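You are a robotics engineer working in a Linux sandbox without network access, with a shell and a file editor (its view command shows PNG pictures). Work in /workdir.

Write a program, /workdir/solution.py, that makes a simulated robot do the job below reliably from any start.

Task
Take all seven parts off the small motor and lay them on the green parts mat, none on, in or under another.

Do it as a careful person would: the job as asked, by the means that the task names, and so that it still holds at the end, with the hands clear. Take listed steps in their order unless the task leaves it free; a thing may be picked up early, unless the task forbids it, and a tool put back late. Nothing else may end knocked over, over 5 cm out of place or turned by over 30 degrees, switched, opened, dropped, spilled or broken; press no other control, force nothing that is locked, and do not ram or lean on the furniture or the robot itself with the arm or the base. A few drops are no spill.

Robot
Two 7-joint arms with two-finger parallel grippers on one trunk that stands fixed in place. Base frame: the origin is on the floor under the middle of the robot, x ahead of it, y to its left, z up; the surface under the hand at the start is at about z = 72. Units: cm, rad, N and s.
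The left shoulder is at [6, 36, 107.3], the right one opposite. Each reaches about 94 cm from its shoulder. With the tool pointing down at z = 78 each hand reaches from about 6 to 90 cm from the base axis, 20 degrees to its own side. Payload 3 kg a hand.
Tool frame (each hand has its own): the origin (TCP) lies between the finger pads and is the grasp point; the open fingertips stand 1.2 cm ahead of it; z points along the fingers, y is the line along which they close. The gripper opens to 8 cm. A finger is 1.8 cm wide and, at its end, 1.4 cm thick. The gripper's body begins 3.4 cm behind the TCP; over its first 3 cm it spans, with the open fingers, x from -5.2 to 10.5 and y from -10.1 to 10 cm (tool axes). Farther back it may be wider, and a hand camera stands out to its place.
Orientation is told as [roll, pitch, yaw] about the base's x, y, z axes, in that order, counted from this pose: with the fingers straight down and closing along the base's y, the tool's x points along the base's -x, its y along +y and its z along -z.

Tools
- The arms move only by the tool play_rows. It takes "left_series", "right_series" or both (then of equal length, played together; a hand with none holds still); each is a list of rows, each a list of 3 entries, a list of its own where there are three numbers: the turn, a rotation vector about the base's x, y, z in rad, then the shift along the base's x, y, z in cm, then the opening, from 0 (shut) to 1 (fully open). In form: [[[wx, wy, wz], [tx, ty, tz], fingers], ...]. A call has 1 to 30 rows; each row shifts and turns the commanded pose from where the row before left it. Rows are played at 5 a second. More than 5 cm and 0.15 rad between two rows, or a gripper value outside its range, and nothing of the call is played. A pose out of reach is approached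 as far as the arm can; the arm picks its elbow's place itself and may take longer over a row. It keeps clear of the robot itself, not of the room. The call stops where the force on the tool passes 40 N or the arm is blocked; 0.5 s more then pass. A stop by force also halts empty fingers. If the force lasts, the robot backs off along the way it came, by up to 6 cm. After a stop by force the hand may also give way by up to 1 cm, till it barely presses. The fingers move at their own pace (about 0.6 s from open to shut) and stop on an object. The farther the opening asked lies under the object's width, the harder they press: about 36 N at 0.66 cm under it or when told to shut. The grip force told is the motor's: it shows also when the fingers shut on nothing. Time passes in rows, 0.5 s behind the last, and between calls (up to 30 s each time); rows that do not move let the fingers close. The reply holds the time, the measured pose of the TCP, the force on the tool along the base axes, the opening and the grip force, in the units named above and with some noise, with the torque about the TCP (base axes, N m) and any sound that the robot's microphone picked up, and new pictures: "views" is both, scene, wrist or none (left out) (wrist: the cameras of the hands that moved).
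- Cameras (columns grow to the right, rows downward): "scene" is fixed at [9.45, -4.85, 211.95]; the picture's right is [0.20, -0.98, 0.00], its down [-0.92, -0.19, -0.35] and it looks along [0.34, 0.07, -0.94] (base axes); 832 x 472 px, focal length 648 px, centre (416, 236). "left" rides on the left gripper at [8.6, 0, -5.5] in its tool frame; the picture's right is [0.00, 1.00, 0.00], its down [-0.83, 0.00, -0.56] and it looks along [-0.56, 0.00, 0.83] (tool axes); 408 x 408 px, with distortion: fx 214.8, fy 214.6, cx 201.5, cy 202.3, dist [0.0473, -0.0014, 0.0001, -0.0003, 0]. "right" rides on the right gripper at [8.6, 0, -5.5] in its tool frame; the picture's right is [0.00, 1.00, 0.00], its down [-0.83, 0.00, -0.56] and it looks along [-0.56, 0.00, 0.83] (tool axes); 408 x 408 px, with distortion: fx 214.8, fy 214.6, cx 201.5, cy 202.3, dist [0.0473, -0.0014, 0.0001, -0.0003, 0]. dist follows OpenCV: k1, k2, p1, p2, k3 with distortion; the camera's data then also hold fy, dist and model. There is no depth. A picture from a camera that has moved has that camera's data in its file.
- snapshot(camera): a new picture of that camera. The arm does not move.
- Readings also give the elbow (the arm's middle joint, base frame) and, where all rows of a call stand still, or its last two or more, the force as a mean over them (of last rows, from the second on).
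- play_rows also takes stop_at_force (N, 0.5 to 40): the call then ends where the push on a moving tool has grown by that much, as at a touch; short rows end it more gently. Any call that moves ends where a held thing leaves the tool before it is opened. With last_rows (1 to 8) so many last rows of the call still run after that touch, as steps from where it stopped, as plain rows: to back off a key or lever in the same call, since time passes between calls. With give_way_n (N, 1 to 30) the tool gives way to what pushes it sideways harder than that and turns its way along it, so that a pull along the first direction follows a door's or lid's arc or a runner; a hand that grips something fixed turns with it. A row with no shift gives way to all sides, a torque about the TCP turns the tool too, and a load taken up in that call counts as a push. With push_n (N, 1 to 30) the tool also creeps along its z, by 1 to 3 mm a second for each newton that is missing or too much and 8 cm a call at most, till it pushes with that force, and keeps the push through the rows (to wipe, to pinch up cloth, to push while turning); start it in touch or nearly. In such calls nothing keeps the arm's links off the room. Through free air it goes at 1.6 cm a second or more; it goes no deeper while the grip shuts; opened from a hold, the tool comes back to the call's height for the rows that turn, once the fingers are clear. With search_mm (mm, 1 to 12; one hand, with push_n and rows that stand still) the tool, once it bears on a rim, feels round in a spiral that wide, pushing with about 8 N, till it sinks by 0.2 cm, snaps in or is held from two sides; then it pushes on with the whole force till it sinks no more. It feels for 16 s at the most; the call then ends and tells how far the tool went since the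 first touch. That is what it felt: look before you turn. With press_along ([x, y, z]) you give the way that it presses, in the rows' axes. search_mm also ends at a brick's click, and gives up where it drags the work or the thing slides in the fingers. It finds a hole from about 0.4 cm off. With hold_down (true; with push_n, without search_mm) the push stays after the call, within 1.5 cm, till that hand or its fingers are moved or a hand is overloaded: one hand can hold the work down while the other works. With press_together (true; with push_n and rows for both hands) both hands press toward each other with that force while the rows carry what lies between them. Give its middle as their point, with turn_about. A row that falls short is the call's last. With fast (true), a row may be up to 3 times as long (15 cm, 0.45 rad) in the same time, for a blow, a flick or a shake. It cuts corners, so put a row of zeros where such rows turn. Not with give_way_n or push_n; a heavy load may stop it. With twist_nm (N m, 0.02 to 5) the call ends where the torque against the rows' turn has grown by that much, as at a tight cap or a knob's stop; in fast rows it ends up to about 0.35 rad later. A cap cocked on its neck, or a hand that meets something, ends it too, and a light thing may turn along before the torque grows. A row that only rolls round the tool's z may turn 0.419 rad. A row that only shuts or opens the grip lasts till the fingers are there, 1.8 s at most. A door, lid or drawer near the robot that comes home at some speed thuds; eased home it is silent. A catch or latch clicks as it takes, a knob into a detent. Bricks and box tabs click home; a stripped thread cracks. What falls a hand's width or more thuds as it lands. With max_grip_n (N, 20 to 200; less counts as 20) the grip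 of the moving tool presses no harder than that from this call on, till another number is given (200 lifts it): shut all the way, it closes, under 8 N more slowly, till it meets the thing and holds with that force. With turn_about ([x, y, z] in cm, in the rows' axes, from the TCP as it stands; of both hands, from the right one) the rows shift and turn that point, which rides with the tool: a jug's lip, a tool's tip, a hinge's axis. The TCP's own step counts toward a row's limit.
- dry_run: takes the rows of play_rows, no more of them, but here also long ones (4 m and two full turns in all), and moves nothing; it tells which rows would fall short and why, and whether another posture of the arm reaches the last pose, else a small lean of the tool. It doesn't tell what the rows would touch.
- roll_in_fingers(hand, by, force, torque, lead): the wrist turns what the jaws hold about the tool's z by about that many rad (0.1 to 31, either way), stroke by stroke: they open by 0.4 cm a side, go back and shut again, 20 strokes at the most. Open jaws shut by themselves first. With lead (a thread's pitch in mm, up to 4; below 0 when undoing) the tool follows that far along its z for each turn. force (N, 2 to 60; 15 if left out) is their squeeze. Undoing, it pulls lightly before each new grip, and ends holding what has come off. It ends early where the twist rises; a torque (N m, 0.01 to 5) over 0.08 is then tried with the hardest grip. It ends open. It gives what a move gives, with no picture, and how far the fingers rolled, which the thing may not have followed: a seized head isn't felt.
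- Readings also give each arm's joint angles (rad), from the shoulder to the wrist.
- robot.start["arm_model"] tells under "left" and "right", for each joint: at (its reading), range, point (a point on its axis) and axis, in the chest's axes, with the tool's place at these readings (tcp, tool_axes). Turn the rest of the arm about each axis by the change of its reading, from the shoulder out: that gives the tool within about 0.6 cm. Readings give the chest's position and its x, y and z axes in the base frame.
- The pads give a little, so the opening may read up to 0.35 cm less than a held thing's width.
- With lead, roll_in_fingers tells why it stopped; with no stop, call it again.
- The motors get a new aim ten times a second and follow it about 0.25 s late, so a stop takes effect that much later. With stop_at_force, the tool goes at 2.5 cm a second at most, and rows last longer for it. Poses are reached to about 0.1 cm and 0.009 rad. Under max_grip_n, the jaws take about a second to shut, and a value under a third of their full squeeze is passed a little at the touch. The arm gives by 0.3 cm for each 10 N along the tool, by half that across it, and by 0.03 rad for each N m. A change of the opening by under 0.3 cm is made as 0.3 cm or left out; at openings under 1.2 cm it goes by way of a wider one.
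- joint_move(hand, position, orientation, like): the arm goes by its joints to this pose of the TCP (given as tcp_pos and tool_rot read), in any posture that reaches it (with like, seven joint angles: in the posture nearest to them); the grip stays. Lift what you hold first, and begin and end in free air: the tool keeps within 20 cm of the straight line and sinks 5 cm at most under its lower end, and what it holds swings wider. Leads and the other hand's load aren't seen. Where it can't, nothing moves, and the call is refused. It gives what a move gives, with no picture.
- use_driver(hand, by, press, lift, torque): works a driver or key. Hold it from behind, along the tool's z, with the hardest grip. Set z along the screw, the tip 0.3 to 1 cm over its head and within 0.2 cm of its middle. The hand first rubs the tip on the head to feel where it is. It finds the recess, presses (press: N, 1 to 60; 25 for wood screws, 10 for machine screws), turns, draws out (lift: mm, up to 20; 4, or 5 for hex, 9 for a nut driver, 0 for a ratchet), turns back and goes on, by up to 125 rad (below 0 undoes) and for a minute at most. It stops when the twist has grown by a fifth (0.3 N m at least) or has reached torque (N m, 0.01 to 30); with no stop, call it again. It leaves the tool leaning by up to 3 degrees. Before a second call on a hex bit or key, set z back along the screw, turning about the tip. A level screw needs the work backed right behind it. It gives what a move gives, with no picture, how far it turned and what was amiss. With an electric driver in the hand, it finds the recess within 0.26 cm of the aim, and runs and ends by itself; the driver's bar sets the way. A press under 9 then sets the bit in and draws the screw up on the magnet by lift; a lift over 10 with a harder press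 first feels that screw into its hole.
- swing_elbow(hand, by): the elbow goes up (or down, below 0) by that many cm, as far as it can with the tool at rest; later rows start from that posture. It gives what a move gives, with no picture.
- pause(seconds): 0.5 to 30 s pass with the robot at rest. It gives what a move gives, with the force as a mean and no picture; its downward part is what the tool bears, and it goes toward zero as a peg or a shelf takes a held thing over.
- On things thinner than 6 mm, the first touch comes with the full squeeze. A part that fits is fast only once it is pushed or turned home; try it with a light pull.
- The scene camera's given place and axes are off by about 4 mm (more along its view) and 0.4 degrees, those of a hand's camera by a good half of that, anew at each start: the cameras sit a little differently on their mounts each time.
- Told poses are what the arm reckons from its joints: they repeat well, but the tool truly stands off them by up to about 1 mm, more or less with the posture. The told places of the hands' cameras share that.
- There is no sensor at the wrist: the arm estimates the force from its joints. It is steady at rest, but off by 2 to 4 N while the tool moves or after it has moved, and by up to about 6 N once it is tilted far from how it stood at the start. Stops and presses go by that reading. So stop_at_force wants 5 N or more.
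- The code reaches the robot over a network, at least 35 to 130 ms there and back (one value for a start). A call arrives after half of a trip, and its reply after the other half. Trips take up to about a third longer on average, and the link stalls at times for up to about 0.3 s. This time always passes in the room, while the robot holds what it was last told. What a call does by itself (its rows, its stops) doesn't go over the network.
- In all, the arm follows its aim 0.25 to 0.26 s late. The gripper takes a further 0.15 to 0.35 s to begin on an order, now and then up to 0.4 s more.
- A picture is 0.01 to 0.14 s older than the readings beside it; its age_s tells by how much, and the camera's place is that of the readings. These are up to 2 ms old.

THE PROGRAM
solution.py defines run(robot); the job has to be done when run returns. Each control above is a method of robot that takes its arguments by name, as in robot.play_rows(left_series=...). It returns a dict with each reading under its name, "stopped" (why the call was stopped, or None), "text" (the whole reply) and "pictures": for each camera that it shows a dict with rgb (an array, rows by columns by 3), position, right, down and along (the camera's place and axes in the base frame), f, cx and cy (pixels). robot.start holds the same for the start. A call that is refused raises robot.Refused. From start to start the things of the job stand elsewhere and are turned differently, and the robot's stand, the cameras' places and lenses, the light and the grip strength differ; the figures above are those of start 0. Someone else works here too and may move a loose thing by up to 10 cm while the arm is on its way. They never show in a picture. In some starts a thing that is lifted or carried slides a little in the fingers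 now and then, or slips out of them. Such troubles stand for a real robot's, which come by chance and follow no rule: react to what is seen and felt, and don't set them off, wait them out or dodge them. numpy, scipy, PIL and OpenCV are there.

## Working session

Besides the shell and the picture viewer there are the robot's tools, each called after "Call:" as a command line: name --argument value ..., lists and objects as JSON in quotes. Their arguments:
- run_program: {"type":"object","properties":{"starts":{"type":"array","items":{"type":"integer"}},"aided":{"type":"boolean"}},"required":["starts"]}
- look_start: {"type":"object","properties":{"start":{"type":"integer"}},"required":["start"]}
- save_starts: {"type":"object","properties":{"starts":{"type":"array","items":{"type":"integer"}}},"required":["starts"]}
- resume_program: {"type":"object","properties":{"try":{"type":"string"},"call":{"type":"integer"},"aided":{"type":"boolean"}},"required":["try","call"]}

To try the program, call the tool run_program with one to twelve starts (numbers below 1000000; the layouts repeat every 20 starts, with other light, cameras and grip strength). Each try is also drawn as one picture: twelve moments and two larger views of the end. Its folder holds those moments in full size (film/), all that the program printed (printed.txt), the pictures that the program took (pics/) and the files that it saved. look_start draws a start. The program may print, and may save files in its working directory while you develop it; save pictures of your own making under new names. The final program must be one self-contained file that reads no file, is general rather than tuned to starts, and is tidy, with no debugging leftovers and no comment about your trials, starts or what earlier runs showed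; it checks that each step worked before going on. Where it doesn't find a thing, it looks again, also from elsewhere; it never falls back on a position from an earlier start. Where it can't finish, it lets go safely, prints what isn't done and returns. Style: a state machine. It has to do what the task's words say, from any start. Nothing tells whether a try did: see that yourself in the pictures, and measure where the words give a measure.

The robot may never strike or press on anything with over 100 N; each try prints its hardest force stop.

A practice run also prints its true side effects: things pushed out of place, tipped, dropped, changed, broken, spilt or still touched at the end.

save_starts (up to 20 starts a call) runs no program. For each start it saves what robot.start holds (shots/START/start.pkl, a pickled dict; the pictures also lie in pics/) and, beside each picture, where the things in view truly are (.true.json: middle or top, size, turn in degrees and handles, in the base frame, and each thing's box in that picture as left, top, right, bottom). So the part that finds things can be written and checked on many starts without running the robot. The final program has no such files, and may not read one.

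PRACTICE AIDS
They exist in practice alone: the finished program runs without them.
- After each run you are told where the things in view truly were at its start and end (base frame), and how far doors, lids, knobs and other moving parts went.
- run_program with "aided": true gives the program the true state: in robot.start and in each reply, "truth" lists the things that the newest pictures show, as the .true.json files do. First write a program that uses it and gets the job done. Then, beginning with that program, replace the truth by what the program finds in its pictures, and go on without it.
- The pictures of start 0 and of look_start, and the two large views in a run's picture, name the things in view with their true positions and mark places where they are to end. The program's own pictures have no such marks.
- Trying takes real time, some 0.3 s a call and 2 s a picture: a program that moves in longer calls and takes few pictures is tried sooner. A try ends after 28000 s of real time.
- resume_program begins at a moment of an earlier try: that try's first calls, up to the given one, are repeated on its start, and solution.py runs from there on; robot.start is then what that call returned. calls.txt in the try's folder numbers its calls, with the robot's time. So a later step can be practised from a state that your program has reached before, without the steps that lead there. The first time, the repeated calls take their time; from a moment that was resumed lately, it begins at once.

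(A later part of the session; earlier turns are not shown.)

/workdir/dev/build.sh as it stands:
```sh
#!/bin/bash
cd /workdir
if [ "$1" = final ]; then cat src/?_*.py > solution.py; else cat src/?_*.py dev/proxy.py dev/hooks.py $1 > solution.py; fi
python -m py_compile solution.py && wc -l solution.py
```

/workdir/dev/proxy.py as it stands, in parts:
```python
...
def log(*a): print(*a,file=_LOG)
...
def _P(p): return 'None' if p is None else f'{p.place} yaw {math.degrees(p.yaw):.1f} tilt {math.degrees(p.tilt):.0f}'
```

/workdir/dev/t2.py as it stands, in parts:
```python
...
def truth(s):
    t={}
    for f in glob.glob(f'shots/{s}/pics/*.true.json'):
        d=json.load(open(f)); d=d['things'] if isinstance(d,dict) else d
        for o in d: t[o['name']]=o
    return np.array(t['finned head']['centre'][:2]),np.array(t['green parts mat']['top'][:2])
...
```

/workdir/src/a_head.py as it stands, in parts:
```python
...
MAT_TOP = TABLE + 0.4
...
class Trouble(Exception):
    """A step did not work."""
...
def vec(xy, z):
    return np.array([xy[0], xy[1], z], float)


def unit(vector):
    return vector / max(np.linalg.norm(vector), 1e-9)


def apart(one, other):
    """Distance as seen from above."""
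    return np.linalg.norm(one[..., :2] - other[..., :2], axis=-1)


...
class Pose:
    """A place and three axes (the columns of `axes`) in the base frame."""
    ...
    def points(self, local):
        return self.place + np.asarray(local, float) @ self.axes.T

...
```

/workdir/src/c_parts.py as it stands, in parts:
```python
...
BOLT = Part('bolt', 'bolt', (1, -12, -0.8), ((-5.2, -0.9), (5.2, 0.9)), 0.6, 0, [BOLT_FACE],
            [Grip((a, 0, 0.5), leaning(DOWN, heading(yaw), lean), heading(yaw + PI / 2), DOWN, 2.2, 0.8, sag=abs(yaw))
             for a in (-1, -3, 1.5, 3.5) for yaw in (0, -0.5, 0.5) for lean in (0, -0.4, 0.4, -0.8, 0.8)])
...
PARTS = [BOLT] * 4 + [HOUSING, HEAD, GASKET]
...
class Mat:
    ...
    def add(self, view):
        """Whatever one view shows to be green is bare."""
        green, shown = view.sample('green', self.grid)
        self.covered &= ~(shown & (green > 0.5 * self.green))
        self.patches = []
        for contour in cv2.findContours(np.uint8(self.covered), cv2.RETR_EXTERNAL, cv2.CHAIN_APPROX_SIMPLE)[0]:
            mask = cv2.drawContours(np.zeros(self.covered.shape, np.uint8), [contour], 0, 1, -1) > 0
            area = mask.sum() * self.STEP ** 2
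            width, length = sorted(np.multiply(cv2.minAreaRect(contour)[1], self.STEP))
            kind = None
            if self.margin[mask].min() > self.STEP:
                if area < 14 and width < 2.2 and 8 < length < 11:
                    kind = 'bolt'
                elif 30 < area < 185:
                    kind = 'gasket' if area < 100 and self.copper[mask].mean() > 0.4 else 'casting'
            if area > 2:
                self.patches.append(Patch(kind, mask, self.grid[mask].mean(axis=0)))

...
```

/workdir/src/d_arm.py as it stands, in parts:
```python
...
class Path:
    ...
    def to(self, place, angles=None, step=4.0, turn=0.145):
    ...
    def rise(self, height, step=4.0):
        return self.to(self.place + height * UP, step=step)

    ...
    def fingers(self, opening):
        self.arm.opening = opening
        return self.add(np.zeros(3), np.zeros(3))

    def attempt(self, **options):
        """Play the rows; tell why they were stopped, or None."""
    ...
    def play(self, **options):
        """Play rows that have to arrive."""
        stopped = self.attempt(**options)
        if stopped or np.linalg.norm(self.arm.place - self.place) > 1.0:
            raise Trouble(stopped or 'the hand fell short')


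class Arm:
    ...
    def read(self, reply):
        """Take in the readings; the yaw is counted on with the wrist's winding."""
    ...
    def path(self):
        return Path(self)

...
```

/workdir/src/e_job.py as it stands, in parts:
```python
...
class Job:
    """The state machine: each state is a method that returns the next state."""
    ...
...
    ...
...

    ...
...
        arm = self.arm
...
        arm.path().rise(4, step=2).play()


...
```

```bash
        self.lost_at = None
        self.missed = []  # where on the part the fingers have missed
        self.put_off = 0  # stray bolts that are left till last
        self.fewest, self.tries = len(PARTS), 0

    def run(self):
        state = self.prepare
        while state:
            try:
                state = state()
            except (Trouble, self.robot.Refused) as trouble:
                print(f'Trouble with the {self.part.name}: {trouble}')
                state = None if state == self.back_off else self.back_off
        if self.missing:
            print('Not done. Not lying by itself on the mat:', ', '.join(part.name for part in self.missing))
        else:
            print('All seven parts lie apart on the mat.')

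    # ------------------------------------------------------------ finding the work

    def prepare(self):
        self.right.park()
        return self.find_work

    def find_work(self):
        """Look over the table from one place after another till the motor and the mat are found."""
        for xy in SCAN_PLACES:
            view = self.arm.look_down(xy, TABLE + 50)
            self.mat = self.mat or Mat.find(view)
            self.motor = self.motor or BOLTED_FACE.match(view, vec(view.place, HOUSING.seat), 28)
            if self.motor and self.mat:
                return self.check_mat
        raise Trouble('the motor or the mat was not found')

    def check_mat(self):
        """See what lies on the mat, and choose the next part by that."""
        self.use_arm_for(self.motor.place)
        self.mat = Mat.find(self.arm.look_down(self.mat.pose.points([0, 7, 0]), MAT_TOP + 44))
        if not self.mat:
            raise Trouble('the mat is not where it was')
        for doubtful in [patch for patch in self.mat.patches if not patch.kind][:2]:
            for side in (A, B, -A, -B):
                if any(not patch.kind for patch in self.mat.patches):
                    self.mat.add(self.arm.look_down(doubtful.middle + 8 * side, MAT_TOP + 40))
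        self.missing = self.mat.missing()
        self.tries += 1
        if len(self.missing) < self.fewest:
            self.fewest, self.tries, self.lost_at, self.missed = len(self.missing), 0, None, []
        if not self.missing or self.tries > TRIES_PER_PART:
            return None
        self.put_off = min(self.put_off, self.missing.count(BOLT)) % len(self.missing)
        last, self.part = self.part, self.missing[self.put_off]
        if self.lost_at is not None and PARTS.index(self.part) < PARTS.index(last):
            return self.move_aside(last, self.lost_at)
        return self.find_bolt if self.part is BOLT else self.find_part

    def move_aside(self, part, near):
        """Lay once more a part that is on the mat but in the way."""
        patches = [patch for patch in self.mat.patches if patch.kind in (None, part.kind)]
        if patches:
            patch = min(patches, key=lambda patch: apart(patch.middle, near))
            patch.kind, near = None, patch.middle
        self.part, self.lost_at = part, near
        return self.find_stray

    # ------------------------------------------------------------ the bolts

    def find_bolt(self):
        """Measure the motor and see which bolts it still has."""
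        if HOUSING not in self.missing:
            return self.find_stray
        views, poses = self.measure([BOLTED_FACE, HOUSING_FACE], HOUSING.seat)
        if not poses:
            return self.find_stray
        self.motor = self.between(poses, PI, HOUSING.seat)
        self.arm.camera_offset += np.mean([(self.motor.place - pose.place) @ view.axes
                                           for view, pose in zip(views, poses)], axis=0)
        bolts = [hole for hole in self.motor.points(HOLES) if has_bolt(views, poses, hole - self.motor.place)]
        if len(bolts) < self.missing.count(BOLT) - self.put_off:
            return self.find_stray
        self.target = bolts[0]
        return self.unscrew

    def unscrew(self):
        """Turn the bolt's head stroke by stroke, till it follows a light pull."""
        arm, head = self.arm, self.target + 1.5 * UP
        flats = self.motor.yaw + PI / 3 * round((arm.easy_yaw(head) - STROKE / 2 - self.motor.yaw) / (PI / 3))
        arm.travel(head + 2.5 * UP, facing(flats), 2.6)
        for stroke in range(18):
            seat = head + RISE_PER_STROKE * min(stroke, 9) * UP
            if np.linalg.norm(arm.place - seat) > 0.2 and not arm.feel(seat, 0.4, step=0.5):
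                raise Trouble('something is in the way of the fingers')
            start = arm.place
            stopped = arm.path().fingers(0).roll(flats + STROKE).rise(0.45).fingers(0).attempt(max_grip_n=50)
            back = arm.path()
            if not stopped:
                if arm.width < 1.0:
                    raise Trouble('the fingers missed it')
                if arm.place[2] - start[2] > 0.3:
                    return self.draw_bolt
                back.rise(RISE_PER_STROKE - 0.45)
            back.fingers(2.6).roll(flats).attempt()
        raise Trouble('it does not come free')

    def draw_bolt(self):
        """Take the loose bolt by its flange and draw it out of the motor."""
        arm = self.arm
        arm.path().to(self.target + 2.35 * UP).fingers(2.9).roll(-PI).play()
        arm.path().to(self.target + 1.55 * UP, facing(-PI), step=0.4).fingers(0).play()
        if not 1.1 < arm.width < 1.9:
            raise Trouble('the fingers missed it')
        arm.path().rise(1.5, step=0.5).play(stop_at_force=22)
        arm.path().rise(9.5, step=2.5).play()
        return self.lay_bolt

    def lay_bolt(self):
        """Set the bolt's tip on the mat and let the bolt swivel flat between the fingers."""
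        arm, pitch = self.arm, 0.7
        yaw = arm.bearing(self.mat.pose.points(vec(self.slot(), 0)))
        spot = self.mat.spot(BOLT, yaw, self.slot())
        if spot is None:
            raise Trouble('there is no room for it on the mat')
        tip = spot + 4.7 * heading(yaw) + 0.7 * UP
        arc = [tip + BOLT_LENGTH * leaning(-heading(yaw), UP, slope) for slope in np.linspace(PI / 2 - pitch, 0.12, 9)]
        beside = self.motor.place + 14 * unit(vec(spot - self.motor.place, 0))
        path = arm.path().to(vec(beside, arm.place[2] - 1))
        path.to(arc[0] + 2.5 * UP, facing(yaw - PI, pitch)).to(arc[0], step=1.3)
        for point in arc[1:]:
            path.to(point)
        path.play()
        arm.feel(vec(arc[-1], MAT_TOP + 1.1), 0.8, step=0.25)
        arm.path().fingers(2.8).rise(4).play()
        return self.check_mat

    # ------------------------------------------------------------ the loose parts

    def find_part(self):
        """Measure the part where it sits on the motor."""
        face = self.part.faces[0]
        poses = None if self.lost_at is not None else self.measure([face], self.part.seat)[1]
        if not poses:
            return self.find_stray
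        self.target = self.between(poses, face.period, self.part.seat)
        return self.plan_move

    def find_stray(self):
        """Seek a part that is neither on the motor nor well on the mat, first where it was last."""
        last = self.motor.place if self.lost_at is None else self.lost_at
        for offset in SEARCH_OFFSETS:
            place = vec(last[:2] + offset, BLOCK_TOP + 0.5)
            if apart(place, self.motor.place) > 24 and apart(place, self.mat.pose.place) > 27:
                continue
            self.use_arm_for(place)
            pose = self.recognise(self.arm.look_round(vec(place, SAFE_HEIGHT + 5), 4), place, 10, GOOD_MATCH - 0.1)
            if pose:
                self.use_arm_for(pose.place)
                views = self.arm.look_round(vec(pose.place, max(pose.place[2] + 10, self.motor_top() + 4)), 4)
                self.target = self.recognise(views, pose.place, 6, GOOD_MATCH)
                if self.target:
                    self.lost_at = self.target.place
                    self.mat.clear(self.part, self.target)
                    return self.plan_move
        return self.put_off_or_fail('it was not found')

    def plan_move(self):
        """Choose a grip that has room and is in reach, and a spot on the mat to go with it."""
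        part, pose, slot = self.part, self.target, self.slot()
        straight = wrap(self.mat.pose.yaw + slot[2] - pose.yaw, PI)
        spots = [(turn, self.mat.spot(part, pose.yaw + turn, slot))
                 for turn in wrap(straight + np.array([0, PI, PI / 2, -PI / 2]))]
        spots = [(turn, spot) for turn, spot in spots if spot is not None]
        laid = [patch for patch in self.mat.patches if patch.kind]
        if laid and not spots:
            patch = min(laid, key=lambda patch: apart(patch.middle, self.mat.pose.points(vec(slot, 0))))
            return self.move_aside(next(other for other in PARTS if other.kind == patch.kind), patch.middle)
        for grip, place, angles in self.possible_grips()[:12]:
            hang = max(place[2] - pose.points(part.corners())[:, 2].min(), FINGERTIP)
            if self.arm.reaches((vec(place, SAFE_HEIGHT), angles), (place, angles)):
                for turn, spot in spots:
                    goal = spot + spin(turn * UP) @ vec(place - pose.place, hang)
                    if self.arm.reaches((place + 6 * UP, angles), (goal, angles + turn * UP)):
                        self.plan = Plan(grip, place, angles, hang, spot, turn)
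                        return self.grasp
        return self.put_off_or_fail('the hand cannot get at it')

    def grasp(self):
        arm, plan, grip = self.arm, self.plan, self.plan.grip
        self.lost_at = self.target.place
        self.missed.append(np.array(grip.place))
        arm.travel(plan.place - 3.5 * self.target.axes @ grip.entry, plan.angles, grip.opening)
        if not arm.feel(plan.place, 1.0):
            raise Trouble('something is in the way of the fingers')
        arm.path().fingers(0).play(max_grip_n=grip.force)
        if abs(arm.width - grip.width) > 0.55:
            raise Trouble('the fingers missed it')
        self.missed.pop()
        return self.lay_part

    def lay_part(self):
        """Carry the part to its spot, as low as the things on the way allow, and set it down."""
        arm, plan, start = self.arm, self.plan, self.target.place
        offset = vec(arm.place - start, 0)
        hang = plan.hang + arm.place[2] - plan.place[2] + plan.grip.sag
        shares = np.linspace(0, 1, math.ceil(apart(plan.spot, start) / 3) + 2)
        line = start + np.outer(shares, plan.spot - start)
        from_motor = apart(line, self.motor.place)
        over_motor = from_motor.min() < max(7, from_motor[0] - 0.3)
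        floors = [self.motor_top() + 0.5 if over_motor and distance < 17 else
                  MAT_TOP + 4.5 * self.mat.covered_near(point, 7) for point, distance in zip(line, from_motor)]
        heights = np.maximum.accumulate(floors[::-1])[::-1] + hang + 2
        outward = unit(vec(start - self.motor.place, 0)) * (7 < from_motor[0] < 15)
        path = arm.path().to(arm.place + 2.5 * UP + outward, step=1.4)
        if path.place[2] < heights[0]:
            path.to(vec(path.place, heights[0]))
        for share, point, height in list(zip(shares, line, heights))[1:]:
            turn = share * plan.turn * UP
            path.to(vec(point + outward * (1 - share) + spin(turn) @ offset, max(height, path.place[2] - 3)),
                    plan.angles + turn, step=4.5)
        path.to(vec(path.place, MAT_TOP + hang + 1.5), step=3).play()
        self.set_down()
        self.lost_at = None
        return self.check_mat

    def back_off(self):
        """After trouble: set down what is still held, let go, rise, and look afresh."""
        arm = self.arm
        if arm.opening == 0:
            self.lost_at = arm.place if arm.width < 0.4 or self.lost_at is None else self.lost_at
            if arm.width >= 0.4:
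                self.set_down()
        arm.path().to(vec(arm.place, max(arm.place[2], SAFE_HEIGHT)), step=2).attempt()
        if self.mat and self.motor:
            return self.check_mat
        self.tries += 3
        return self.find_work if self.tries <= TRIES_PER_PART else None

    # ------------------------------------------------------------ helpers of the states

    def use_arm_for(self, place):
        arm = self.left if apart(place, self.left.shoulder) < 74 else self.right
        if arm is not self.arm:
            self.arm.park()
            self.arm = arm

    def slot(self):
        """The part's favoured place; the bolts lie side by side."""
        further = 2.85 * (4 - self.missing.count(BOLT)) * (self.part is BOLT)
        return np.add(self.part.slot, (further, further, 0))

    def motor_top(self):
        """The height of the motor without the part in hand."""
        top = max([BLOCK_TOP] + [part.seat for part in self.missing if part is not self.part])
        return top + 1.9 * (top == HOUSING.seat)

    def put_off_or_fail(self, why):
        if self.part is not BOLT or self.missing[-1] is BOLT:
            self.tries += 2
            raise Trouble(why)
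        self.put_off, self.lost_at = self.put_off + 1, None
        return self.check_mat

    def measure(self, faces, height):
        """Two close views of the motor, and the pose of one of these faces in each, or None."""
        near = vec(self.motor.place, height)
        views = self.arm.look_round(near + 10 * UP, 2)
        for face in faces:
            poses = [face.match(view, near, 4.2) for view in views]
            if all(poses) and apart(poses[0].place, poses[1].place) < 1.5:
                return views, poses
        return views, None

    @staticmethod
    def between(poses, period, height):
        yaw = poses[0].yaw + wrap(poses[1].yaw - poses[0].yaw, period) / 2
        return Pose.level(vec((poses[0].place + poses[1].place) / 2, height), wrap(yaw, period))

    def recognise(self, views, middle, reach, least_score):
        """The part's pose near `middle`, however it lies, or None."""
        def allowed(points):
            under = points[..., 2] - self.part.height
            in_motor = (np.abs(self.motor.local(points)[..., :2]).max(axis=-1) < 6) & (under < top - 1.5)
            return (under > TABLE - 3) & ~in_motor & ~(self.mat.laid_at(points) & (under < MAT_TOP + 1))

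        top = min(self.motor_top(), HOUSING.seat)
        score, pose, face = max(((*face.sweep(views, middle, reach, allowed), face) for face in self.part.faces),
                                key=lambda found: found[0])
        if score < least_score:
            return None
        return head_from_underside(views, pose) if face is HEAD_UNDERSIDE else pose

    def possible_grips(self):
        """The grips for which the hand has room, with the tool's place and angles, the best first."""
        pose, options = self.target, []
        for grip, flip in itertools.product(self.part.grips, (1, -1)):
            closing = flip * grip.closing
            tool = Pose(pose.points(grip.place),
                        pose.axes @ np.array([np.cross(closing, grip.pointing), closing, grip.pointing]).T)
            lean = math.acos(np.clip(-tool.axes[2, 2], -1, 1))
            if lean < 1.0 and self.has_room(grip, tool):
                angles = Rotation.from_matrix(tool.axes @ TOOL_DOWN).as_euler('xyz')
                easy = self.arm.easy_yaw(tool.place)
                angles[2] = easy + wrap(angles[2] - easy)
                cost = (0.3 * apart(tool.points([0, 0, -20]), self.arm.shoulder) + abs(angles[2] - easy)
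                        + 10 * lean + 10 * abs(angles[0]) - 2 * tool.axes[2, 0] + 3 * grip.sag
                        + 0.5 * np.linalg.norm(grip.place) - 0.5 * tool.place[2]
                        + 8 * sum(np.linalg.norm(miss - grip.place) < 1.5 for miss in self.missed))
                options.append((cost, grip, tool.place, angles))
        return [option[1:] for option in sorted(options, key=lambda option: option[0])]

    def has_room(self, grip, tool):
        """Whether the gripper stays off the table, the motor, the laid parts and the part itself."""
        body = tool.points(GRIPPER_BODY)
        spread = grip.opening / 2 + np.array([0, 1.5])
        fingers = tool.points(list(itertools.product((-0.9, 0.9), np.r_[spread, -spread], (FINGERTIP, -1, -3))))
        in_motor = self.motor.local(np.vstack([body, fingers + 1.5 * UP]))
        half = np.where(in_motor[:, 2] + self.motor.place[2] > BLOCK_TOP, (7.4 if self.motor_top() > HEAD.seat - 1 else 5.6), 5.8)
        if ((abs(in_motor[:, 0]) < half) & (abs(in_motor[:, 1]) < 6)
                & (in_motor[:, 2] + self.motor.place[2] < self.motor_top() + 0.3)).any():
            return False
        if (body[:, 2] < MAT_TOP + np.where(self.mat.laid_at(body), 4.3, 1.5)).any():
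            return False
        before = -3.5 * self.target.axes @ grip.entry
        swept = np.vstack([body] + [np.vstack([body, fingers]) + before + rise * UP for rise in (1, 3, 5, 8)])
        local, corners = self.target.local(swept), np.array(self.part.corners())
        return not ((local > corners.min(axis=0)) & (local < corners.max(axis=0))).all(axis=-1).any()

    def set_down(self):
        """Lower what is held till it rests, let go and rise."""
        arm = self.arm
        arm.path().to(vec(arm.place, MAT_TOP + FINGERTIP - 0.4), step=0.3).attempt(stop_at_force=9)
        arm.path().fingers(min(arm.width + 0.9, WIDE)).play()
        arm.path().rise(4, step=2).play()


def run(robot):
    Job(robot).run()
EOF
cat > dev/hooks.py <<'EOF'
Pose.tilt=property(lambda s: math.acos(np.clip(s.axes[2,2],-1,1)))
for _n in 'prepare find_work check_mat move_aside find_bolt unscrew draw_bolt lay_bolt find_part find_stray plan_move grasp lay_part back_off put_off_or_fail'.split(): _trace(Job,_n)
_trace(Face,'match',lambda a,r:f'{a[0].score(a[1],r) if r else 0:.2f} {_P(r)}')
_trace(Face,'sweep',lambda a,r:f'{a[0].draw.__name__} {r[0]:.2f} {_P(r[1])} '+(str(np.array([a[0].score(v,r[1]) for v in a[1]])) if r[1] else ''))
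_trace(Mat,'missing',lambda a,r:_P(a[0].pose)+' '+str([(p.kind,p.middle[:2].round(1).tolist(),round(p.mask.sum()*.04)) for p in a[0].patches]))
_trace(Job,'possible_grips',lambda a,r:f'{len(r)}')
_g=Job.grasp
def _grasp(s):
    p=s.plan; log('    PLAN',np.array(p.grip.place),'w',p.grip.width,'place',p.place,'angles',p.angles,f'hang {p.hang:.1f} spot',p.spot,f'turn {p.turn:.2f}'); return _g(s)
Job.grasp=_grasp
def run(robot):
    try: Job(Proxy(robot)).run()
    except Exception: log(_tb.format_exc()); raise
EOF
dev/build.sh; cd /tmp && python -c "
exec(open('/workdir/solution.py').read())"; grep -n "== check_mat" /workdir/runs/020_start20/log.txt | head; sed -n '/== find_part cam/,+1p' /workdir/runs/020_start20/log.txt | cut -c1-60
```

```text
 [('bolt', 7), ('bolt', 8), ('bolt', 8), ('casting', 164), ('bolt', 8), ('casting', 108), ('gasket', 96)] 0.0s
 [('bolt', 7), ('bolt', 6), ('bolt', 7), ('casting', 164), ('bolt', 6), ('gasket', 96), ('casting', 109)] 0.0s
 [('bolt', 7), ('bolt', 7), ('bolt', 7), ('casting', 164), ('bolt', 6), ('gasket', 95), ('casting', 110)] 0.0s
 [('bolt', 8), ('bolt', 9), ('bolt', 9), ('casting', 163), ('bolt', 8), ('casting', 110), ('gasket', 97)] 0.0s
 [('bolt', 8), ('bolt', 8), ('bolt', 8), ('casting', 167), ('bolt', 8), ('gasket', 98), ('casting', 112)] 0.0s
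 [('bolt', 7), ('bolt', 7), ('bolt', 7), ('casting', 165), ('bolt', 7), ('gasket', 98), ('casting', 111)] 0.0s
 [('bolt', 8), ('bolt', 8), ('bolt', 8), ('casting', 162), ('bolt', 8), ('gasket', 93), ('casting', 108)] 0.0s
 [('bolt', 8), ('bolt', 8), ('bolt', 8), ('casting', 160), ('bolt', 8), ('gasket', 93), ('casting', 106)] 0.0s
1033 solution.py
18:== check_mat 
83:== check_mat bolt
150:== check_mat bolt
221:== check_mat bolt
286:== check_mat bolt
316:== check_mat cam housing
346:== check_mat finned head
376:== check_mat gasket
== find_part cam housing
  [182] t=476.9 l play_11 p=[58.7  17.09 97.85] a=[ 0.   -0.
```

```bash
cd /workdir; python - <<'EOF'
p='/workdir/src/c_parts.py'; s=open(p).read()
s=s.replace("area < 100 and self.copper","area < 120 and self.copper")
open(p,'w').write(s)
p='/workdir/src/e_job.py'; s=open(p).read()
s=s.replace("""        self.lost_at = None
        self.missed = []""","""        self.lost_at, self.dropped = None, False
        self.missed = []""")
s=s.replace("""        if self.lost_at is not None and PARTS.index(self.part) < PARTS.index(last):
            return self.move_aside(last, self.lost_at)
""","""        dropped, self.dropped = self.dropped, False
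        if dropped and self.lost_at is not None and PARTS.index(self.part) < PARTS.index(last):
            return self.move_aside(last, self.lost_at)
        if self.part is not last:
            self.lost_at, self.missed = None, []
""")
s=s.replace("""        last = self.motor.place if self.lost_at is None else self.lost_at
""","""        doubtful = [patch.middle for patch in self.mat.patches if not patch.kind]
        last = next(place for place in (self.lost_at, *doubtful, self.motor.place) if place is not None)
""")
s=s.replace("""        self.set_down()
        self.lost_at = None
""","""        self.set_down()
        self.lost_at = plan.spot
""")
s=s.replace("""            self.lost_at = arm.place if arm.width < 0.4 or self.lost_at is None else self.lost_at
            if arm.width >= 0.4:
""","""            self.lost_at, self.dropped = arm.place, True
            if arm.width > 0.4:
""")
s=s.replace("""        arm.path().fingers(2.8).rise(4).play()
""","""        arm.path().fingers(2.8).rise(4).play()
        self.lost_at = spot
""")
open(p,'w').write(s)
EOF
cat > dev/drops.py <<'EOF'
# deliberate releases, to practise the recovery
import random as _rnd
DROPS={'bolt':NB,'cam housing':NH,'finned head':NE,'gasket':NG}
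_case={'n':0,'open':False}
def _truth(J):
    k={'bolt':'bolt','cam housing':'housing','finned head':'head','gasket':'gasket'}[J.part.name]
    return [(np.round(np.array(o['centre'])-vec(J.motor.place,0),1).tolist(),o['yaw'],o.get('tilt')) for o in J.robot.truth.get(k,[])]
def _drop(J,hang):
    a=J.arm; DROPS[J.part.name]-=1
    if _case['open']: log('CASE-END ok tries',J.tries)
    far=_rnd.random()<.2
    d=_rnd.uniform(14,45) if far else _rnd.uniform(3,13); dx=_rnd.uniform(-1,1)*(.4*d)
    if a is J.right: d=max(d,20); 
    if a is J.left: d=min(d,32) if J.part is not BOLT else d
    off=vec(a.place-J.target.place,0) if isinstance(J.target,Pose) else np.zeros(3)
    z=(J.motor_top()+2.5 if d<20 else MAT_TOP+_rnd.uniform(3,7))+hang; top=max(J.motor_top()+2.5+hang,a.place[2])
    goal=vec(J.motor.place+[dx,-d,0]+off,z); w=a.width
    if apart(goal,a.shoulder)>76: goal=vec(a.shoulder+unit(vec(goal-a.shoulder,0))*76,z)
    a.path().to(vec(a.place,top),step=2.5).to(vec(goal+[0,6,0],top)).to(goal+[0,6,0]).attempt()
    p=a.path().to(goal+[0,3,0]); a.opening=min(8,w+1.3); p.to(goal+[0,-3,0],step=3).fingers(a.opening).attempt()
    a.path().rise(3).attempt(); a.opening=0; a.width=0.; a.place=a.place-[0,0,0]
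    _case['n']+=1; _case['open']=True; _case['show']=True; J.tries=0; J.missed=[]; J.fewest=len(J.missing)
    log(f"CASE {_case['n']} {J.part.name} released at d={d:.0f} dx={dx:.0f}")
    raise Trouble('released')
_lp,_lb,_cm,_pm=Job.lay_part,Job.lay_bolt,Job.check_mat,Job.plan_move
def _lay_part(J):
    if DROPS[J.part.name]>0: _drop(J,J.plan.hang+J.plan.grip.sag/2)
    return _lp(J)
def _lay_bolt(J):
    if DROPS['bolt']>0: _drop(J,9.2)
    return _lb(J)
def _check(J):
    last,n,at=J.part,len(J.missing),J.lost_at
    r=_cm(J)
    if _case.pop('show',0): p=J.part; J.part=last; log('CASE-TRUE',_truth(J)); J.part=p
    if _case['open'] and len(J.missing)<n:
        log('CASE-END on mat'); _case['open']=False
        if DROPS[last.name]>0 and last is not BOLT: J.missing=[last]+J.missing; return J.move_aside(last,at)
    return r
def _plan(J):
    log('    FOUND',J.part.name,_P(Pose(J.target.points([0,0,-J.part.height/2])-vec(J.motor.place,0),J.target.axes)),'TRUE',_truth(J)); return _pm(J)
Job.lay_part,Job.lay_bolt,Job.check_mat,Job.plan_move=_lay_part,_lay_bolt,_check,_plan
_run=run
def run(robot):
    _rnd.seed(SEED+int(1000*np.sum(robot.start.get('left_tcp_pos',[0]))))
    _run(robot)
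EOF
cat > dev/mk.sh <<'EOF'
#!/bin/bash
# mk.sh bolts housings heads gaskets seed
cd /workdir; (echo "NB,NH,NE,NG,SEED=$1,$2,$3,$4,$5"; cat dev/drops.py) > /tmp/drops_cfg.py; dev/build.sh /tmp/drops_cfg.py
EOF
cat > dev/brief.sh <<'EOF'
#!/bin/bash
grep -v "^  \[.*\] \(snap\|t=\)\|TRUE [a-z]" $1 | grep -v "== \(check_mat\|plan_move\|grasp\|back_off\|find_part\)\|    match" | sed "s/('bolt', [^)]*), //g" | cut -c1-${2:-190}
EOF
chmod +x dev/*.sh; dev/mk.sh 0 2 2 2 1
```

```text
1085 solution.py
```

Call:
resume_program --try "020_start20" --call 181 --aided true

```text
start 20: the program ran to its end; ended at 857 s after 184 calls; force stops 0; side effects: sg housing was dropped, not set down; picture: runs/023_start20/film.png
truly, at the start (base frame, cm): green parts mat top [56.6, -15.5, 72.4], turned -90.0 degrees; copper head gasket middle [57.2, 17.0, 80.1], turned -90.0 degrees; finned head middle [58.6, 17.0, 82.4], turned -90.0 degrees; short cam housing middle [58.6, 17.0, 86.2], turned -90.0 degrees; black head bolt middle [55.4, 20.2, 84.0], turned -90.0 degrees; black head bolt middle [55.4, 13.8, 84.0], turned -90.0 degrees; black head bolt middle [61.8, 20.2, 84.0], turned -90.0 degrees; black head bolt middle [61.8, 13.8, 84.0], turned -90.0 degrees; tee socket wrench middle [55.6, 38.0, 78.0], turned 0.0 degrees
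truly, at the end (base frame, cm): green parts mat top [56.6, -15.5, 72.4], turned -90.0 degrees; copper head gasket middle [57.2, 17.0, 80.1], turned -90.0 degrees; finned head middle [59.9, 7.0, 77.6], turned -89.0 degrees; short cam housing middle [47.2, -11.8, 74.0], turned -90.0 degrees; black head bolt middle [63.7, -22.0, 73.0], turned 49.0 degrees; black head bolt middle [58.0, -27.6, 73.0], turned 43.0 degrees; black head bolt middle [66.5, -19.0, 73.0], turned 52.0 degrees; black head bolt middle [60.7, -24.7, 73.0], turned 46.0 degrees
Trouble with the cam housing: released
Trouble with the cam housing: released
Trouble with the finned head: released
Trouble with the finned head: the hand cannot get at it
Trouble with the finned head: the hand cannot get at it
Trouble with the finned head: the hand cannot get at it
Not done. Not lying by itself on the mat: finned head, gasket
```

```bash
cd /workdir; dev/brief.sh runs/023_start20/log.txt | head -90; ls runs/023_start20/pics/*.png | tail -6
```

```text
== prepare bolt
== find_work bolt
    missing [ 56.88 -15.5   72.4 ] yaw 0.0 tilt 0 [('bolt', [58.1, -27.5], 8)] 0.0s
    FOUND cam housing [-0.15 -0.22 86.2 ] yaw 0.4 tilt 0 TRUE [([-0.2, -0.2, 86.2], -90.0, 0)]
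    possible_grips 52 0.0s
    PLAN [-4.   0.  -0.9] w 1.0 place [54.73 17.09 86.9 ] angles [ 0.    0.   -1.56] hang 2.3 spot [ 47.28 -18.5   72.4 ] turn -0.01
CASE 1 cam housing released at d=12 dx=-2
    missing [ 56.97 -15.3   72.4 ] yaw 0.0 tilt 0 [(None, [57.0, -0.1], 33)] 0.0s
CASE-TRUE [([-2.4, -14.5, 74.1], -87.0, 2)]
== find_stray cam housing
    sweep draw_housing 0.87 [56.69  2.78 74.74] yaw 3.2 tilt 2 [0.88 0.86 0.86 0.87] 14.4s
    sweep draw_housing 0.88 [56.57  2.74 75.2 ] yaw 3.3 tilt 2 [0.87 0.84 0.87 0.88] 6.6s
    FOUND cam housing [ -2.31 -14.54  73.6 ] yaw 3.3 tilt 2 TRUE [([-2.4, -14.5, 74.1], -87.0, 2)]
    possible_grips 9 0.0s
    PLAN [-4.   0.  -0.4] w 1.0 place [52.58  2.53 74.8 ] angles [ 0.    0.53 -1.51] hang 3.0 spot [ 47.37 -18.3   72.4 ] turn -0.06
CASE-END ok tries 1
CASE 2 cam housing released at d=11 dx=-2
    missing [ 56.93 -14.78  72.4 ] yaw 0.0 tilt 0 [('bolt', [58.1, -27.4], 8)] 0.0s
CASE-TRUE [([-1.7, -9.8, 78.2], -90.0, 61)]
== find_stray cam housing
    sweep draw_housing 0.79 [57.43  6.21 78.65] yaw 1.0 tilt 63 [0.76 0.   0.   0.82] 14.4s
    sweep draw_housing 0.83 [57.31  6.2  78.82] yaw 0.9 tilt 62 [0.83 0.   0.   0.83] 6.3s
    FOUND cam housing [-1.6  -9.73 78.06] yaw 0.9 tilt 62 TRUE [([-1.7, -9.8, 78.2], -90.0, 61)]
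    possible_grips 4 0.0s
    PLAN [-4.   0.  -0.4] w 1.0 place [53.31  6.49 78.63] angles [-0.    0.58 -1.56] hang 7.0 spot [ 47.33 -17.78  72.4 ] turn -0.02
== lay_part cam housing
    missing [ 57.02 -15.41  72.4 ] yaw 0.0 tilt 0 [('casting', [47.0, -12.0], 107)] 0.0s
CASE-END on mat
    FOUND finned head [-0.19 -0.22 82.38] yaw 0.4 tilt 0 TRUE [([-0.3, -0.2, 82.4], -90.0, 0)]
    possible_grips 32 0.0s
    PLAN [0.05 3.45 0.3 ] w 2.2 place [58.72 20.57 84.9 ] angles [ 0.    0.6  -3.14] hang 4.8 spot [63.02 -5.01 72.4 ] turn -0.01
CASE 3 finned head released at d=10 dx=1
    missing [ 56.96 -15.34  72.4 ] yaw 0.0 tilt 0 [('casting', [47.0, -11.9], 107)] 0.0s
CASE-TRUE [([1.0, -10.3, 77.6], -89.0, 50)]
== find_stray finned head
    sweep draw_head 0.85 [60.06  5.43 78.21] yaw 1.4 tilt 51 [0.84 0.   0.   0.85] 14.8s
    sweep draw_head_underside 0.00 None  8.9s
    sweep draw_head 0.88 [60.    5.45 78.68] yaw 1.4 tilt 50 [0.89 0.   0.   0.88] 7.0s
    sweep draw_head_underside 0.50 [58.58  5.65 78.61] yaw 55.5 tilt 40 [0.48 0.3  0.   0.53] 4.0s
    FOUND finned head [  1.07 -10.18  77.25] yaw 1.4 tilt 50 TRUE [([1.0, -10.3, 77.6], -89.0, 50)]
    possible_grips 0 0.0s
== put_off_or_fail finned head
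   TROUBLE the hand cannot get at it
   TROUBLE the hand cannot get at it
    missing [ 56.92 -15.46  72.4 ] yaw 0.0 tilt 0 [('casting', [47.0, -12.0], 106)] 0.0s
== find_stray finned head
    sweep draw_head 0.86 [60.05  5.45 78.24] yaw 1.4 tilt 50 [0.86 0.   0.7  0.86] 14.5s
    sweep draw_head_underside 0.00 None  8.8s
    sweep draw_head 0.89 [60.    5.46 78.67] yaw 1.5 tilt 49 [0.89 0.   0.   0.89] 6.8s
    sweep draw_head_underside 0.51 [58.59  5.62 78.7 ] yaw 54.3 tilt 40 [0.47 0.27 0.   0.55] 3.9s
    FOUND finned head [  1.07 -10.18  77.22] yaw 1.5 tilt 49 TRUE [([1.0, -10.3, 77.6], -89.0, 50)]
    possible_grips 0 0.0s
== put_off_or_fail finned head
   TROUBLE the hand cannot get at it
   TROUBLE the hand cannot get at it
    missing [ 56.93 -15.27  72.4 ] yaw 0.0 tilt 0 [('casting', [47.0, -11.9], 106)] 0.0s
== find_stray finned head
    sweep draw_head 0.86 [60.07  5.48 78.25] yaw 1.4 tilt 51 [0.86 0.   0.7  0.86] 14.9s
    sweep draw_head_underside 0.00 None  9.1s
    sweep draw_head 0.88 [60.01  5.46 78.7 ] yaw 1.5 tilt 50 [0.89 0.   0.   0.88] 7.0s
    sweep draw_head_underside 0.50 [58.62  5.66 78.65] yaw 55.6 tilt 40 [0.48 0.29 0.   0.52] 4.0s
    FOUND finned head [  1.08 -10.18  77.27] yaw 1.5 tilt 50 TRUE [([1.0, -10.3, 77.6], -89.0, 50)]
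    possible_grips 0 0.0s
== put_off_or_fail finned head
   TROUBLE the hand cannot get at it
   TROUBLE the hand cannot get at it
    missing [ 56.97 -15.38  72.4 ] yaw 0.0 tilt 0 [('casting', [47.0, -11.9], 107)] 0.0s
runs/023_start20/pics/401_left.png
runs/023_start20/pics/405_left.png
runs/023_start20/pics/407_left.png
runs/023_start20/pics/409_left.png
runs/023_start20/pics/412_left.png
runs/023_start20/pics/415_left.png
```

```bash
cd /workdir; ls; wc -l src/*; cat src/a_head.py src/b_vision.py
```

```text
__pycache__
dev
pics
runs
shots
solution.py
src
start0
   89 src/a_head.py
  187 src/b_vision.py
  157 src/c_parts.py
  164 src/d_arm.py
  375 src/e_job.py
  972 total
"""Take the seven parts off the small motor and lay them apart on the green mat.

The job is a state machine (class Job). After every part it looks at the mat, and what is
missing there decides the next step, so a part that was lost on the way is sought and laid again.
"""
import contextlib
import itertools
import math
from dataclasses import dataclass

import cv2
import numpy as np
from scipy.ndimage import map_coordinates
from scipy.optimize import least_squares
from scipy.spatial.transform import Rotation

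PI = math.pi
UP = np.array([0.0, 0.0, 1.0])

TABLE = 72.0
MAT_TOP = TABLE + 0.4
BLOCK_TOP = TABLE + 8.0
HOLE_PITCH = 3.2
HOLES = [(a, b, 0) for b in (-HOLE_PITCH, HOLE_PITCH) for a in (-HOLE_PITCH, HOLE_PITCH)]


class Trouble(Exception):
    """A step did not work."""


# ---------------------------------------------------------------- geometry

def vec(xy, z):
    return np.array([xy[0], xy[1], z], float)


def unit(vector):
    return vector / max(np.linalg.norm(vector), 1e-9)


def apart(one, other):
    """Distance as seen from above."""
    return np.linalg.norm(one[..., :2] - other[..., :2], axis=-1)


def heading(angle):
    return np.array([math.cos(angle), math.sin(angle), 0.0])


def wrap(angle, period=2 * PI):
    return (angle + period / 2) % period - period / 2


def spin(rotvec):
    return Rotation.from_rotvec(rotvec).as_matrix()


def level_grid(middle, half, step):
    """A square of points at the height of `middle`; rows run along x, columns along y."""
    ticks = np.arange(-round(half / step), round(half / step) + 1) * step
    x, y = np.meshgrid(ticks, ticks, indexing='ij')
    return np.dstack([x, y, np.zeros_like(x)]) + middle


def box(a, b, half_a, half_b, radius=0.0):
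    """Signed distance from a rounded box about the origin."""
    da, db = abs(a) - half_a + radius, abs(b) - half_b + radius
    return np.hypot(np.maximum(da, 0), np.maximum(db, 0)) + np.minimum(np.maximum(da, db), 0) - radius


class Pose:
    """A place and three axes (the columns of `axes`) in the base frame."""

    def __init__(self, place, axes):
        self.place, self.axes = np.array(place, float), axes

    @classmethod
    def level(cls, place, yaw=0.0):
        return cls(place, spin(yaw * UP))

    def points(self, local):
        return self.place + np.asarray(local, float) @ self.axes.T

    def local(self, points):
        return (points - self.place) @ self.axes

    @property
    def yaw(self):
        return math.atan2(self.axes[1, 0], self.axes[0, 0])


# ---------------------------------------------------------------- vision

GOOD_MATCH = 0.68


class View:
    """A hand camera's picture together with the camera's geometry."""

    FINGER_ROWS = 0.645  # the fingers show below this share of the picture's height

    def __init__(self, picture, offset=(0.0, 0.0, 0.0)):
        self.axes = np.array([picture['right'], picture['down'], picture['along']], float).T
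        self.place = np.array(picture['position'], float) + self.axes @ offset
        self.focal = picture['f'], picture.get('fy', picture['f'])
        self.centre = picture['cx'], picture['cy']
        self.dist = np.array(picture.get('dist', np.zeros(5)), float)
        rgb = cv2.GaussianBlur(np.asarray(picture['rgb'], np.float32), (0, 0), 0.7) + 8
        red, green, blue = cv2.split(rgb)
        self.layers = {'metal': np.log(red),
                       'light': np.log(green + blue),
                       'copper': np.clip((red - blue) / (red + blue), 0.22, 0.45),
                       'green': (green - np.maximum(red, blue)) / green}

    def sample(self, layer, points):
        """The layer's value at each point, and whether the picture shows the point."""
        local = (points - self.place) @ self.axes
        x, y = (local[..., i] / np.maximum(local[..., 2], 0.1) for i in (0, 1))
        k1, k2, p1, p2, k3 = self.dist
        r2 = np.minimum(x * x + y * y, 4)
        gain = 1 + r2 * (k1 + r2 * (k2 + r2 * k3))
        column = self.focal[0] * (x * gain + 2 * p1 * x * y + p2 * (r2 + 2 * x * x)) + self.centre[0]
        row = self.focal[1] * (y * gain + 2 * p2 * x * y + p1 * (r2 + 2 * y * y)) + self.centre[1]
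        height, width = self.layers[layer].shape
        shown = (column >= 0) & (column <= width - 1) & (row >= 0) & (row <= height * self.FINGER_ROWS)
        return map_coordinates(self.layers[layer], [row, column], order=1, mode='nearest'), shown

    def faces(self, pose):
        return unit(self.place - pose.place) @ pose.axes[:, 2] > 0.45


def standardised(values):
    return (values - values.mean()) / (values.std() + 0.01)


class Face:
    """The look of one flat face. `draw` tells how far inside the bright area a point is, and if it counts."""

    LEANS = [spin(tilt * heading(2 * PI * index / count))
             for tilt, count in ((0, 1), (0.45, 6), (0.85, 10), (1.25, 12)) for index in range(count)]

    def __init__(self, draw, half, layer='metal', period=PI, step=0.3, leans=LEANS):
        self.draw, self.half, self.layer, self.period, self.step, self.leans = draw, half, layer, period, step, leans
        grid = level_grid(np.zeros(3), half, 0.2)
        shade, counts = self.shade(grid)
        self.points, self.values = grid[counts], standardised(shade[counts])
        patch = level_grid(np.zeros(3), half, step)
        self.patterns = [(yaw, *self.shade(patch @ spin(yaw * UP))) for yaw in np.arange(0, period - 0.01, PI / 18)]

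    def shade(self, points):
        bright, counts = self.draw(points[..., 0], points[..., 1])
        return np.clip(0.5 + bright / 0.35, 0, 1).astype(np.float32), counts

    def search(self, view, plane, reach, allowed=None):
        """The best match within one plane: its score and pose."""
        grid = plane.points(level_grid(np.zeros(3), reach + self.half, self.step))
        image, shown = view.sample(self.layer, grid)
        rim = len(self.patterns[0][1]) // 2
        middles = grid[rim:-rim, rim:-rim]
        valid = cv2.blur(np.float32(shown), (2 * rim, 2 * rim))[rim:-rim, rim:-rim] > 0.9
        if allowed:
            valid &= allowed(middles)
        best = (-1.0, plane)
        for yaw, shade, counts in self.patterns if valid.any() else []:
            score = cv2.matchTemplate(image, shade, cv2.TM_CCOEFF_NORMED, mask=np.float32(counts))
            score = np.where(valid & np.isfinite(score) & (score < 1), score, -1)
            index = np.unravel_index(score.argmax(), score.shape)
            if score[index] > best[0]:
                best = (score[index], Pose(middles[index], plane.axes @ spin(yaw * UP)))
        return best

    def seen(self, view, pose):
        return standardised(view.sample(self.layer, pose.points(self.points))[0])

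    def score(self, view, pose):
        """Correlation of the picture with the face at this pose."""
        if not view.faces(pose) or view.sample(self.layer, pose.points(self.points))[1].mean() < 0.85:
            return 0.0
        return np.mean(self.seen(view, pose) * self.values)

    def fit(self, views, pose, free_turns='z'):
        """Refine a pose in all the views together; it may turn about those of its own axes."""
        def moved(change):
            return Pose(pose.place + change[:3], pose.axes @ Rotation.from_euler(free_turns, change[3:] / 4)
                        .as_matrix().reshape(3, 3))

        def misfits(change):
            return np.concatenate([self.seen(view, moved(change - 1)) - self.values for view in views])

        solved = least_squares(misfits, np.ones(3 + len(free_turns)), diff_step=0.02, xtol=1e-3, max_nfev=25)
        return moved(solved.x - 1)

    def match(self, view, middle, reach):
        """The level pose near `middle` that suits one picture, or None."""
        pose = self.fit([view], self.search(view, Pose.level(middle), reach)[1])
        return pose if self.score(view, pose) > GOOD_MATCH and abs(pose.place[2] - middle[2]) < 1.5 else None

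    def sweep(self, views, middle, reach, allowed):
        """The pose, at any lean and height near `middle`, that suits two or more views best, and its score."""
        guesses = []
        for view, axes, offset in itertools.product(views, self.leans, np.arange(2 - reach, reach, 4)):
            plane = Pose(middle + offset * axes[:, 2], axes)
            if view.faces(plane):
                guesses.append((*self.search(view, plane, reach, allowed), view))
        turns = ('zyx', 'zyx') if len(self.leans) > 1 else ('z', 'zy')
        best = (0.0, None)
        for _, pose, first in sorted(guesses, key=lambda guess: -guess[0])[:16]:
            pose = self.fit([first], pose, turns[0])
            agreeing = [view for view in views if self.score(view, pose) > 0.25]
            if len(agreeing) > 1:
                pose = self.fit(agreeing, pose, turns[1])
                score = np.mean(sorted(self.score(view, pose) for view in views)[-2:])
                if score > best[0] and allowed(pose.place):
                    best = (score, pose)
        return best


def holes(a, b, radius=0.47):
    return np.hypot(abs(a) - HOLE_PITCH, abs(b) - HOLE_PITCH) - radius


def draw_housing(a, b, hole=0.47):
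    bright = np.minimum(holes(a, b, hole), box(a, b, 3.38, 2.3, 0.5))
    return bright, (box(a, b, 4.25, 4.25, 0.6) < 0) & (box(a, b, 2.1, 1.75) > 0)


def draw_bolted_housing(a, b):
    return draw_housing(a, b, 0.85)


def draw_head(a, b):
    caps = 1.05 - np.hypot(abs(a) - 1.5, b)
    return np.minimum(holes(a, b), np.maximum(box(a, b, 3.1, 2.2, 0.5), caps)), box(a, b, 4.2, 4.2, 0.6) < 0


def draw_head_underside(a, b):
    return np.minimum(holes(a, b), np.hypot(a, b) - 2.1), (box(a, b, 4.3, 4.3, 0.6) < 0) & (np.hypot(a, b) > 1.3)


def draw_gasket(a, b):
    outline = np.minimum(box(a, b, 4.4, 4.4, 0.9), box(a + 5.2, b, 2.0, 1.3, 0.3))
    return np.minimum.reduce([-outline, np.hypot(a, b) - 2.4, holes(a, b)]), outline < 0.9


def draw_bolt(a, b):
    outline = np.minimum(box(a, b, 4.85, 0.4, 0.2), box(a + 4.25, b, 0.6, 0.75, 0.3))
    return outline, outline < 0.7


BOLTED_FACE = Face(draw_bolted_housing, 4.2)
HOUSING_FACE = Face(draw_housing, 4.2)
HEAD_FACE = Face(draw_head, 4.2)
HEAD_UNDERSIDE = Face(draw_head_underside, 4.2, period=PI / 2)
GASKET_FACE = Face(draw_gasket, 8.0, 'copper', 2 * PI, step=0.5)
BOLT_FACE = Face(draw_bolt, 5.7, 'light', 2 * PI, leans=Face.LEANS[:1])


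def has_bolt(views, poses, offset):
    """Whether a flange darkens the housing's face at this offset from its middle."""
    disc = level_grid(np.zeros(3), 0.9, 0.1)
    disc = disc[np.linalg.norm(disc, axis=-1) < 0.9]
    shares = []
    for view, pose in zip(views, poses):
        metal = np.median(view.sample('metal', pose.points(HOUSING_FACE.points[HOUSING_FACE.values > 0]))[0])
        shares.append(np.mean(view.sample('metal', pose.place + offset + disc)[0] < metal - 0.6))
    return np.mean(shares) > 0.45


def head_from_underside(views, pose):
    """The pose of the head's top face. The underside looks the same four ways round: the ports tell which."""
    def brightness(yaw):
        ports = np.array([(a, b, -2.3) for a in (-6.9, -6.2, 6.2, 6.9) for b in (-0.8, 0, 0.8)]) @ spin(yaw * UP).T
        return np.mean([view.sample('metal', pose.points(ports))[0] for view in views])

    turned = pose.axes @ spin(max((0, PI / 2), key=brightness) * UP)
    return Pose(pose.points([0, 0, -HEAD.height]), turned * [1, -1, -1])
```

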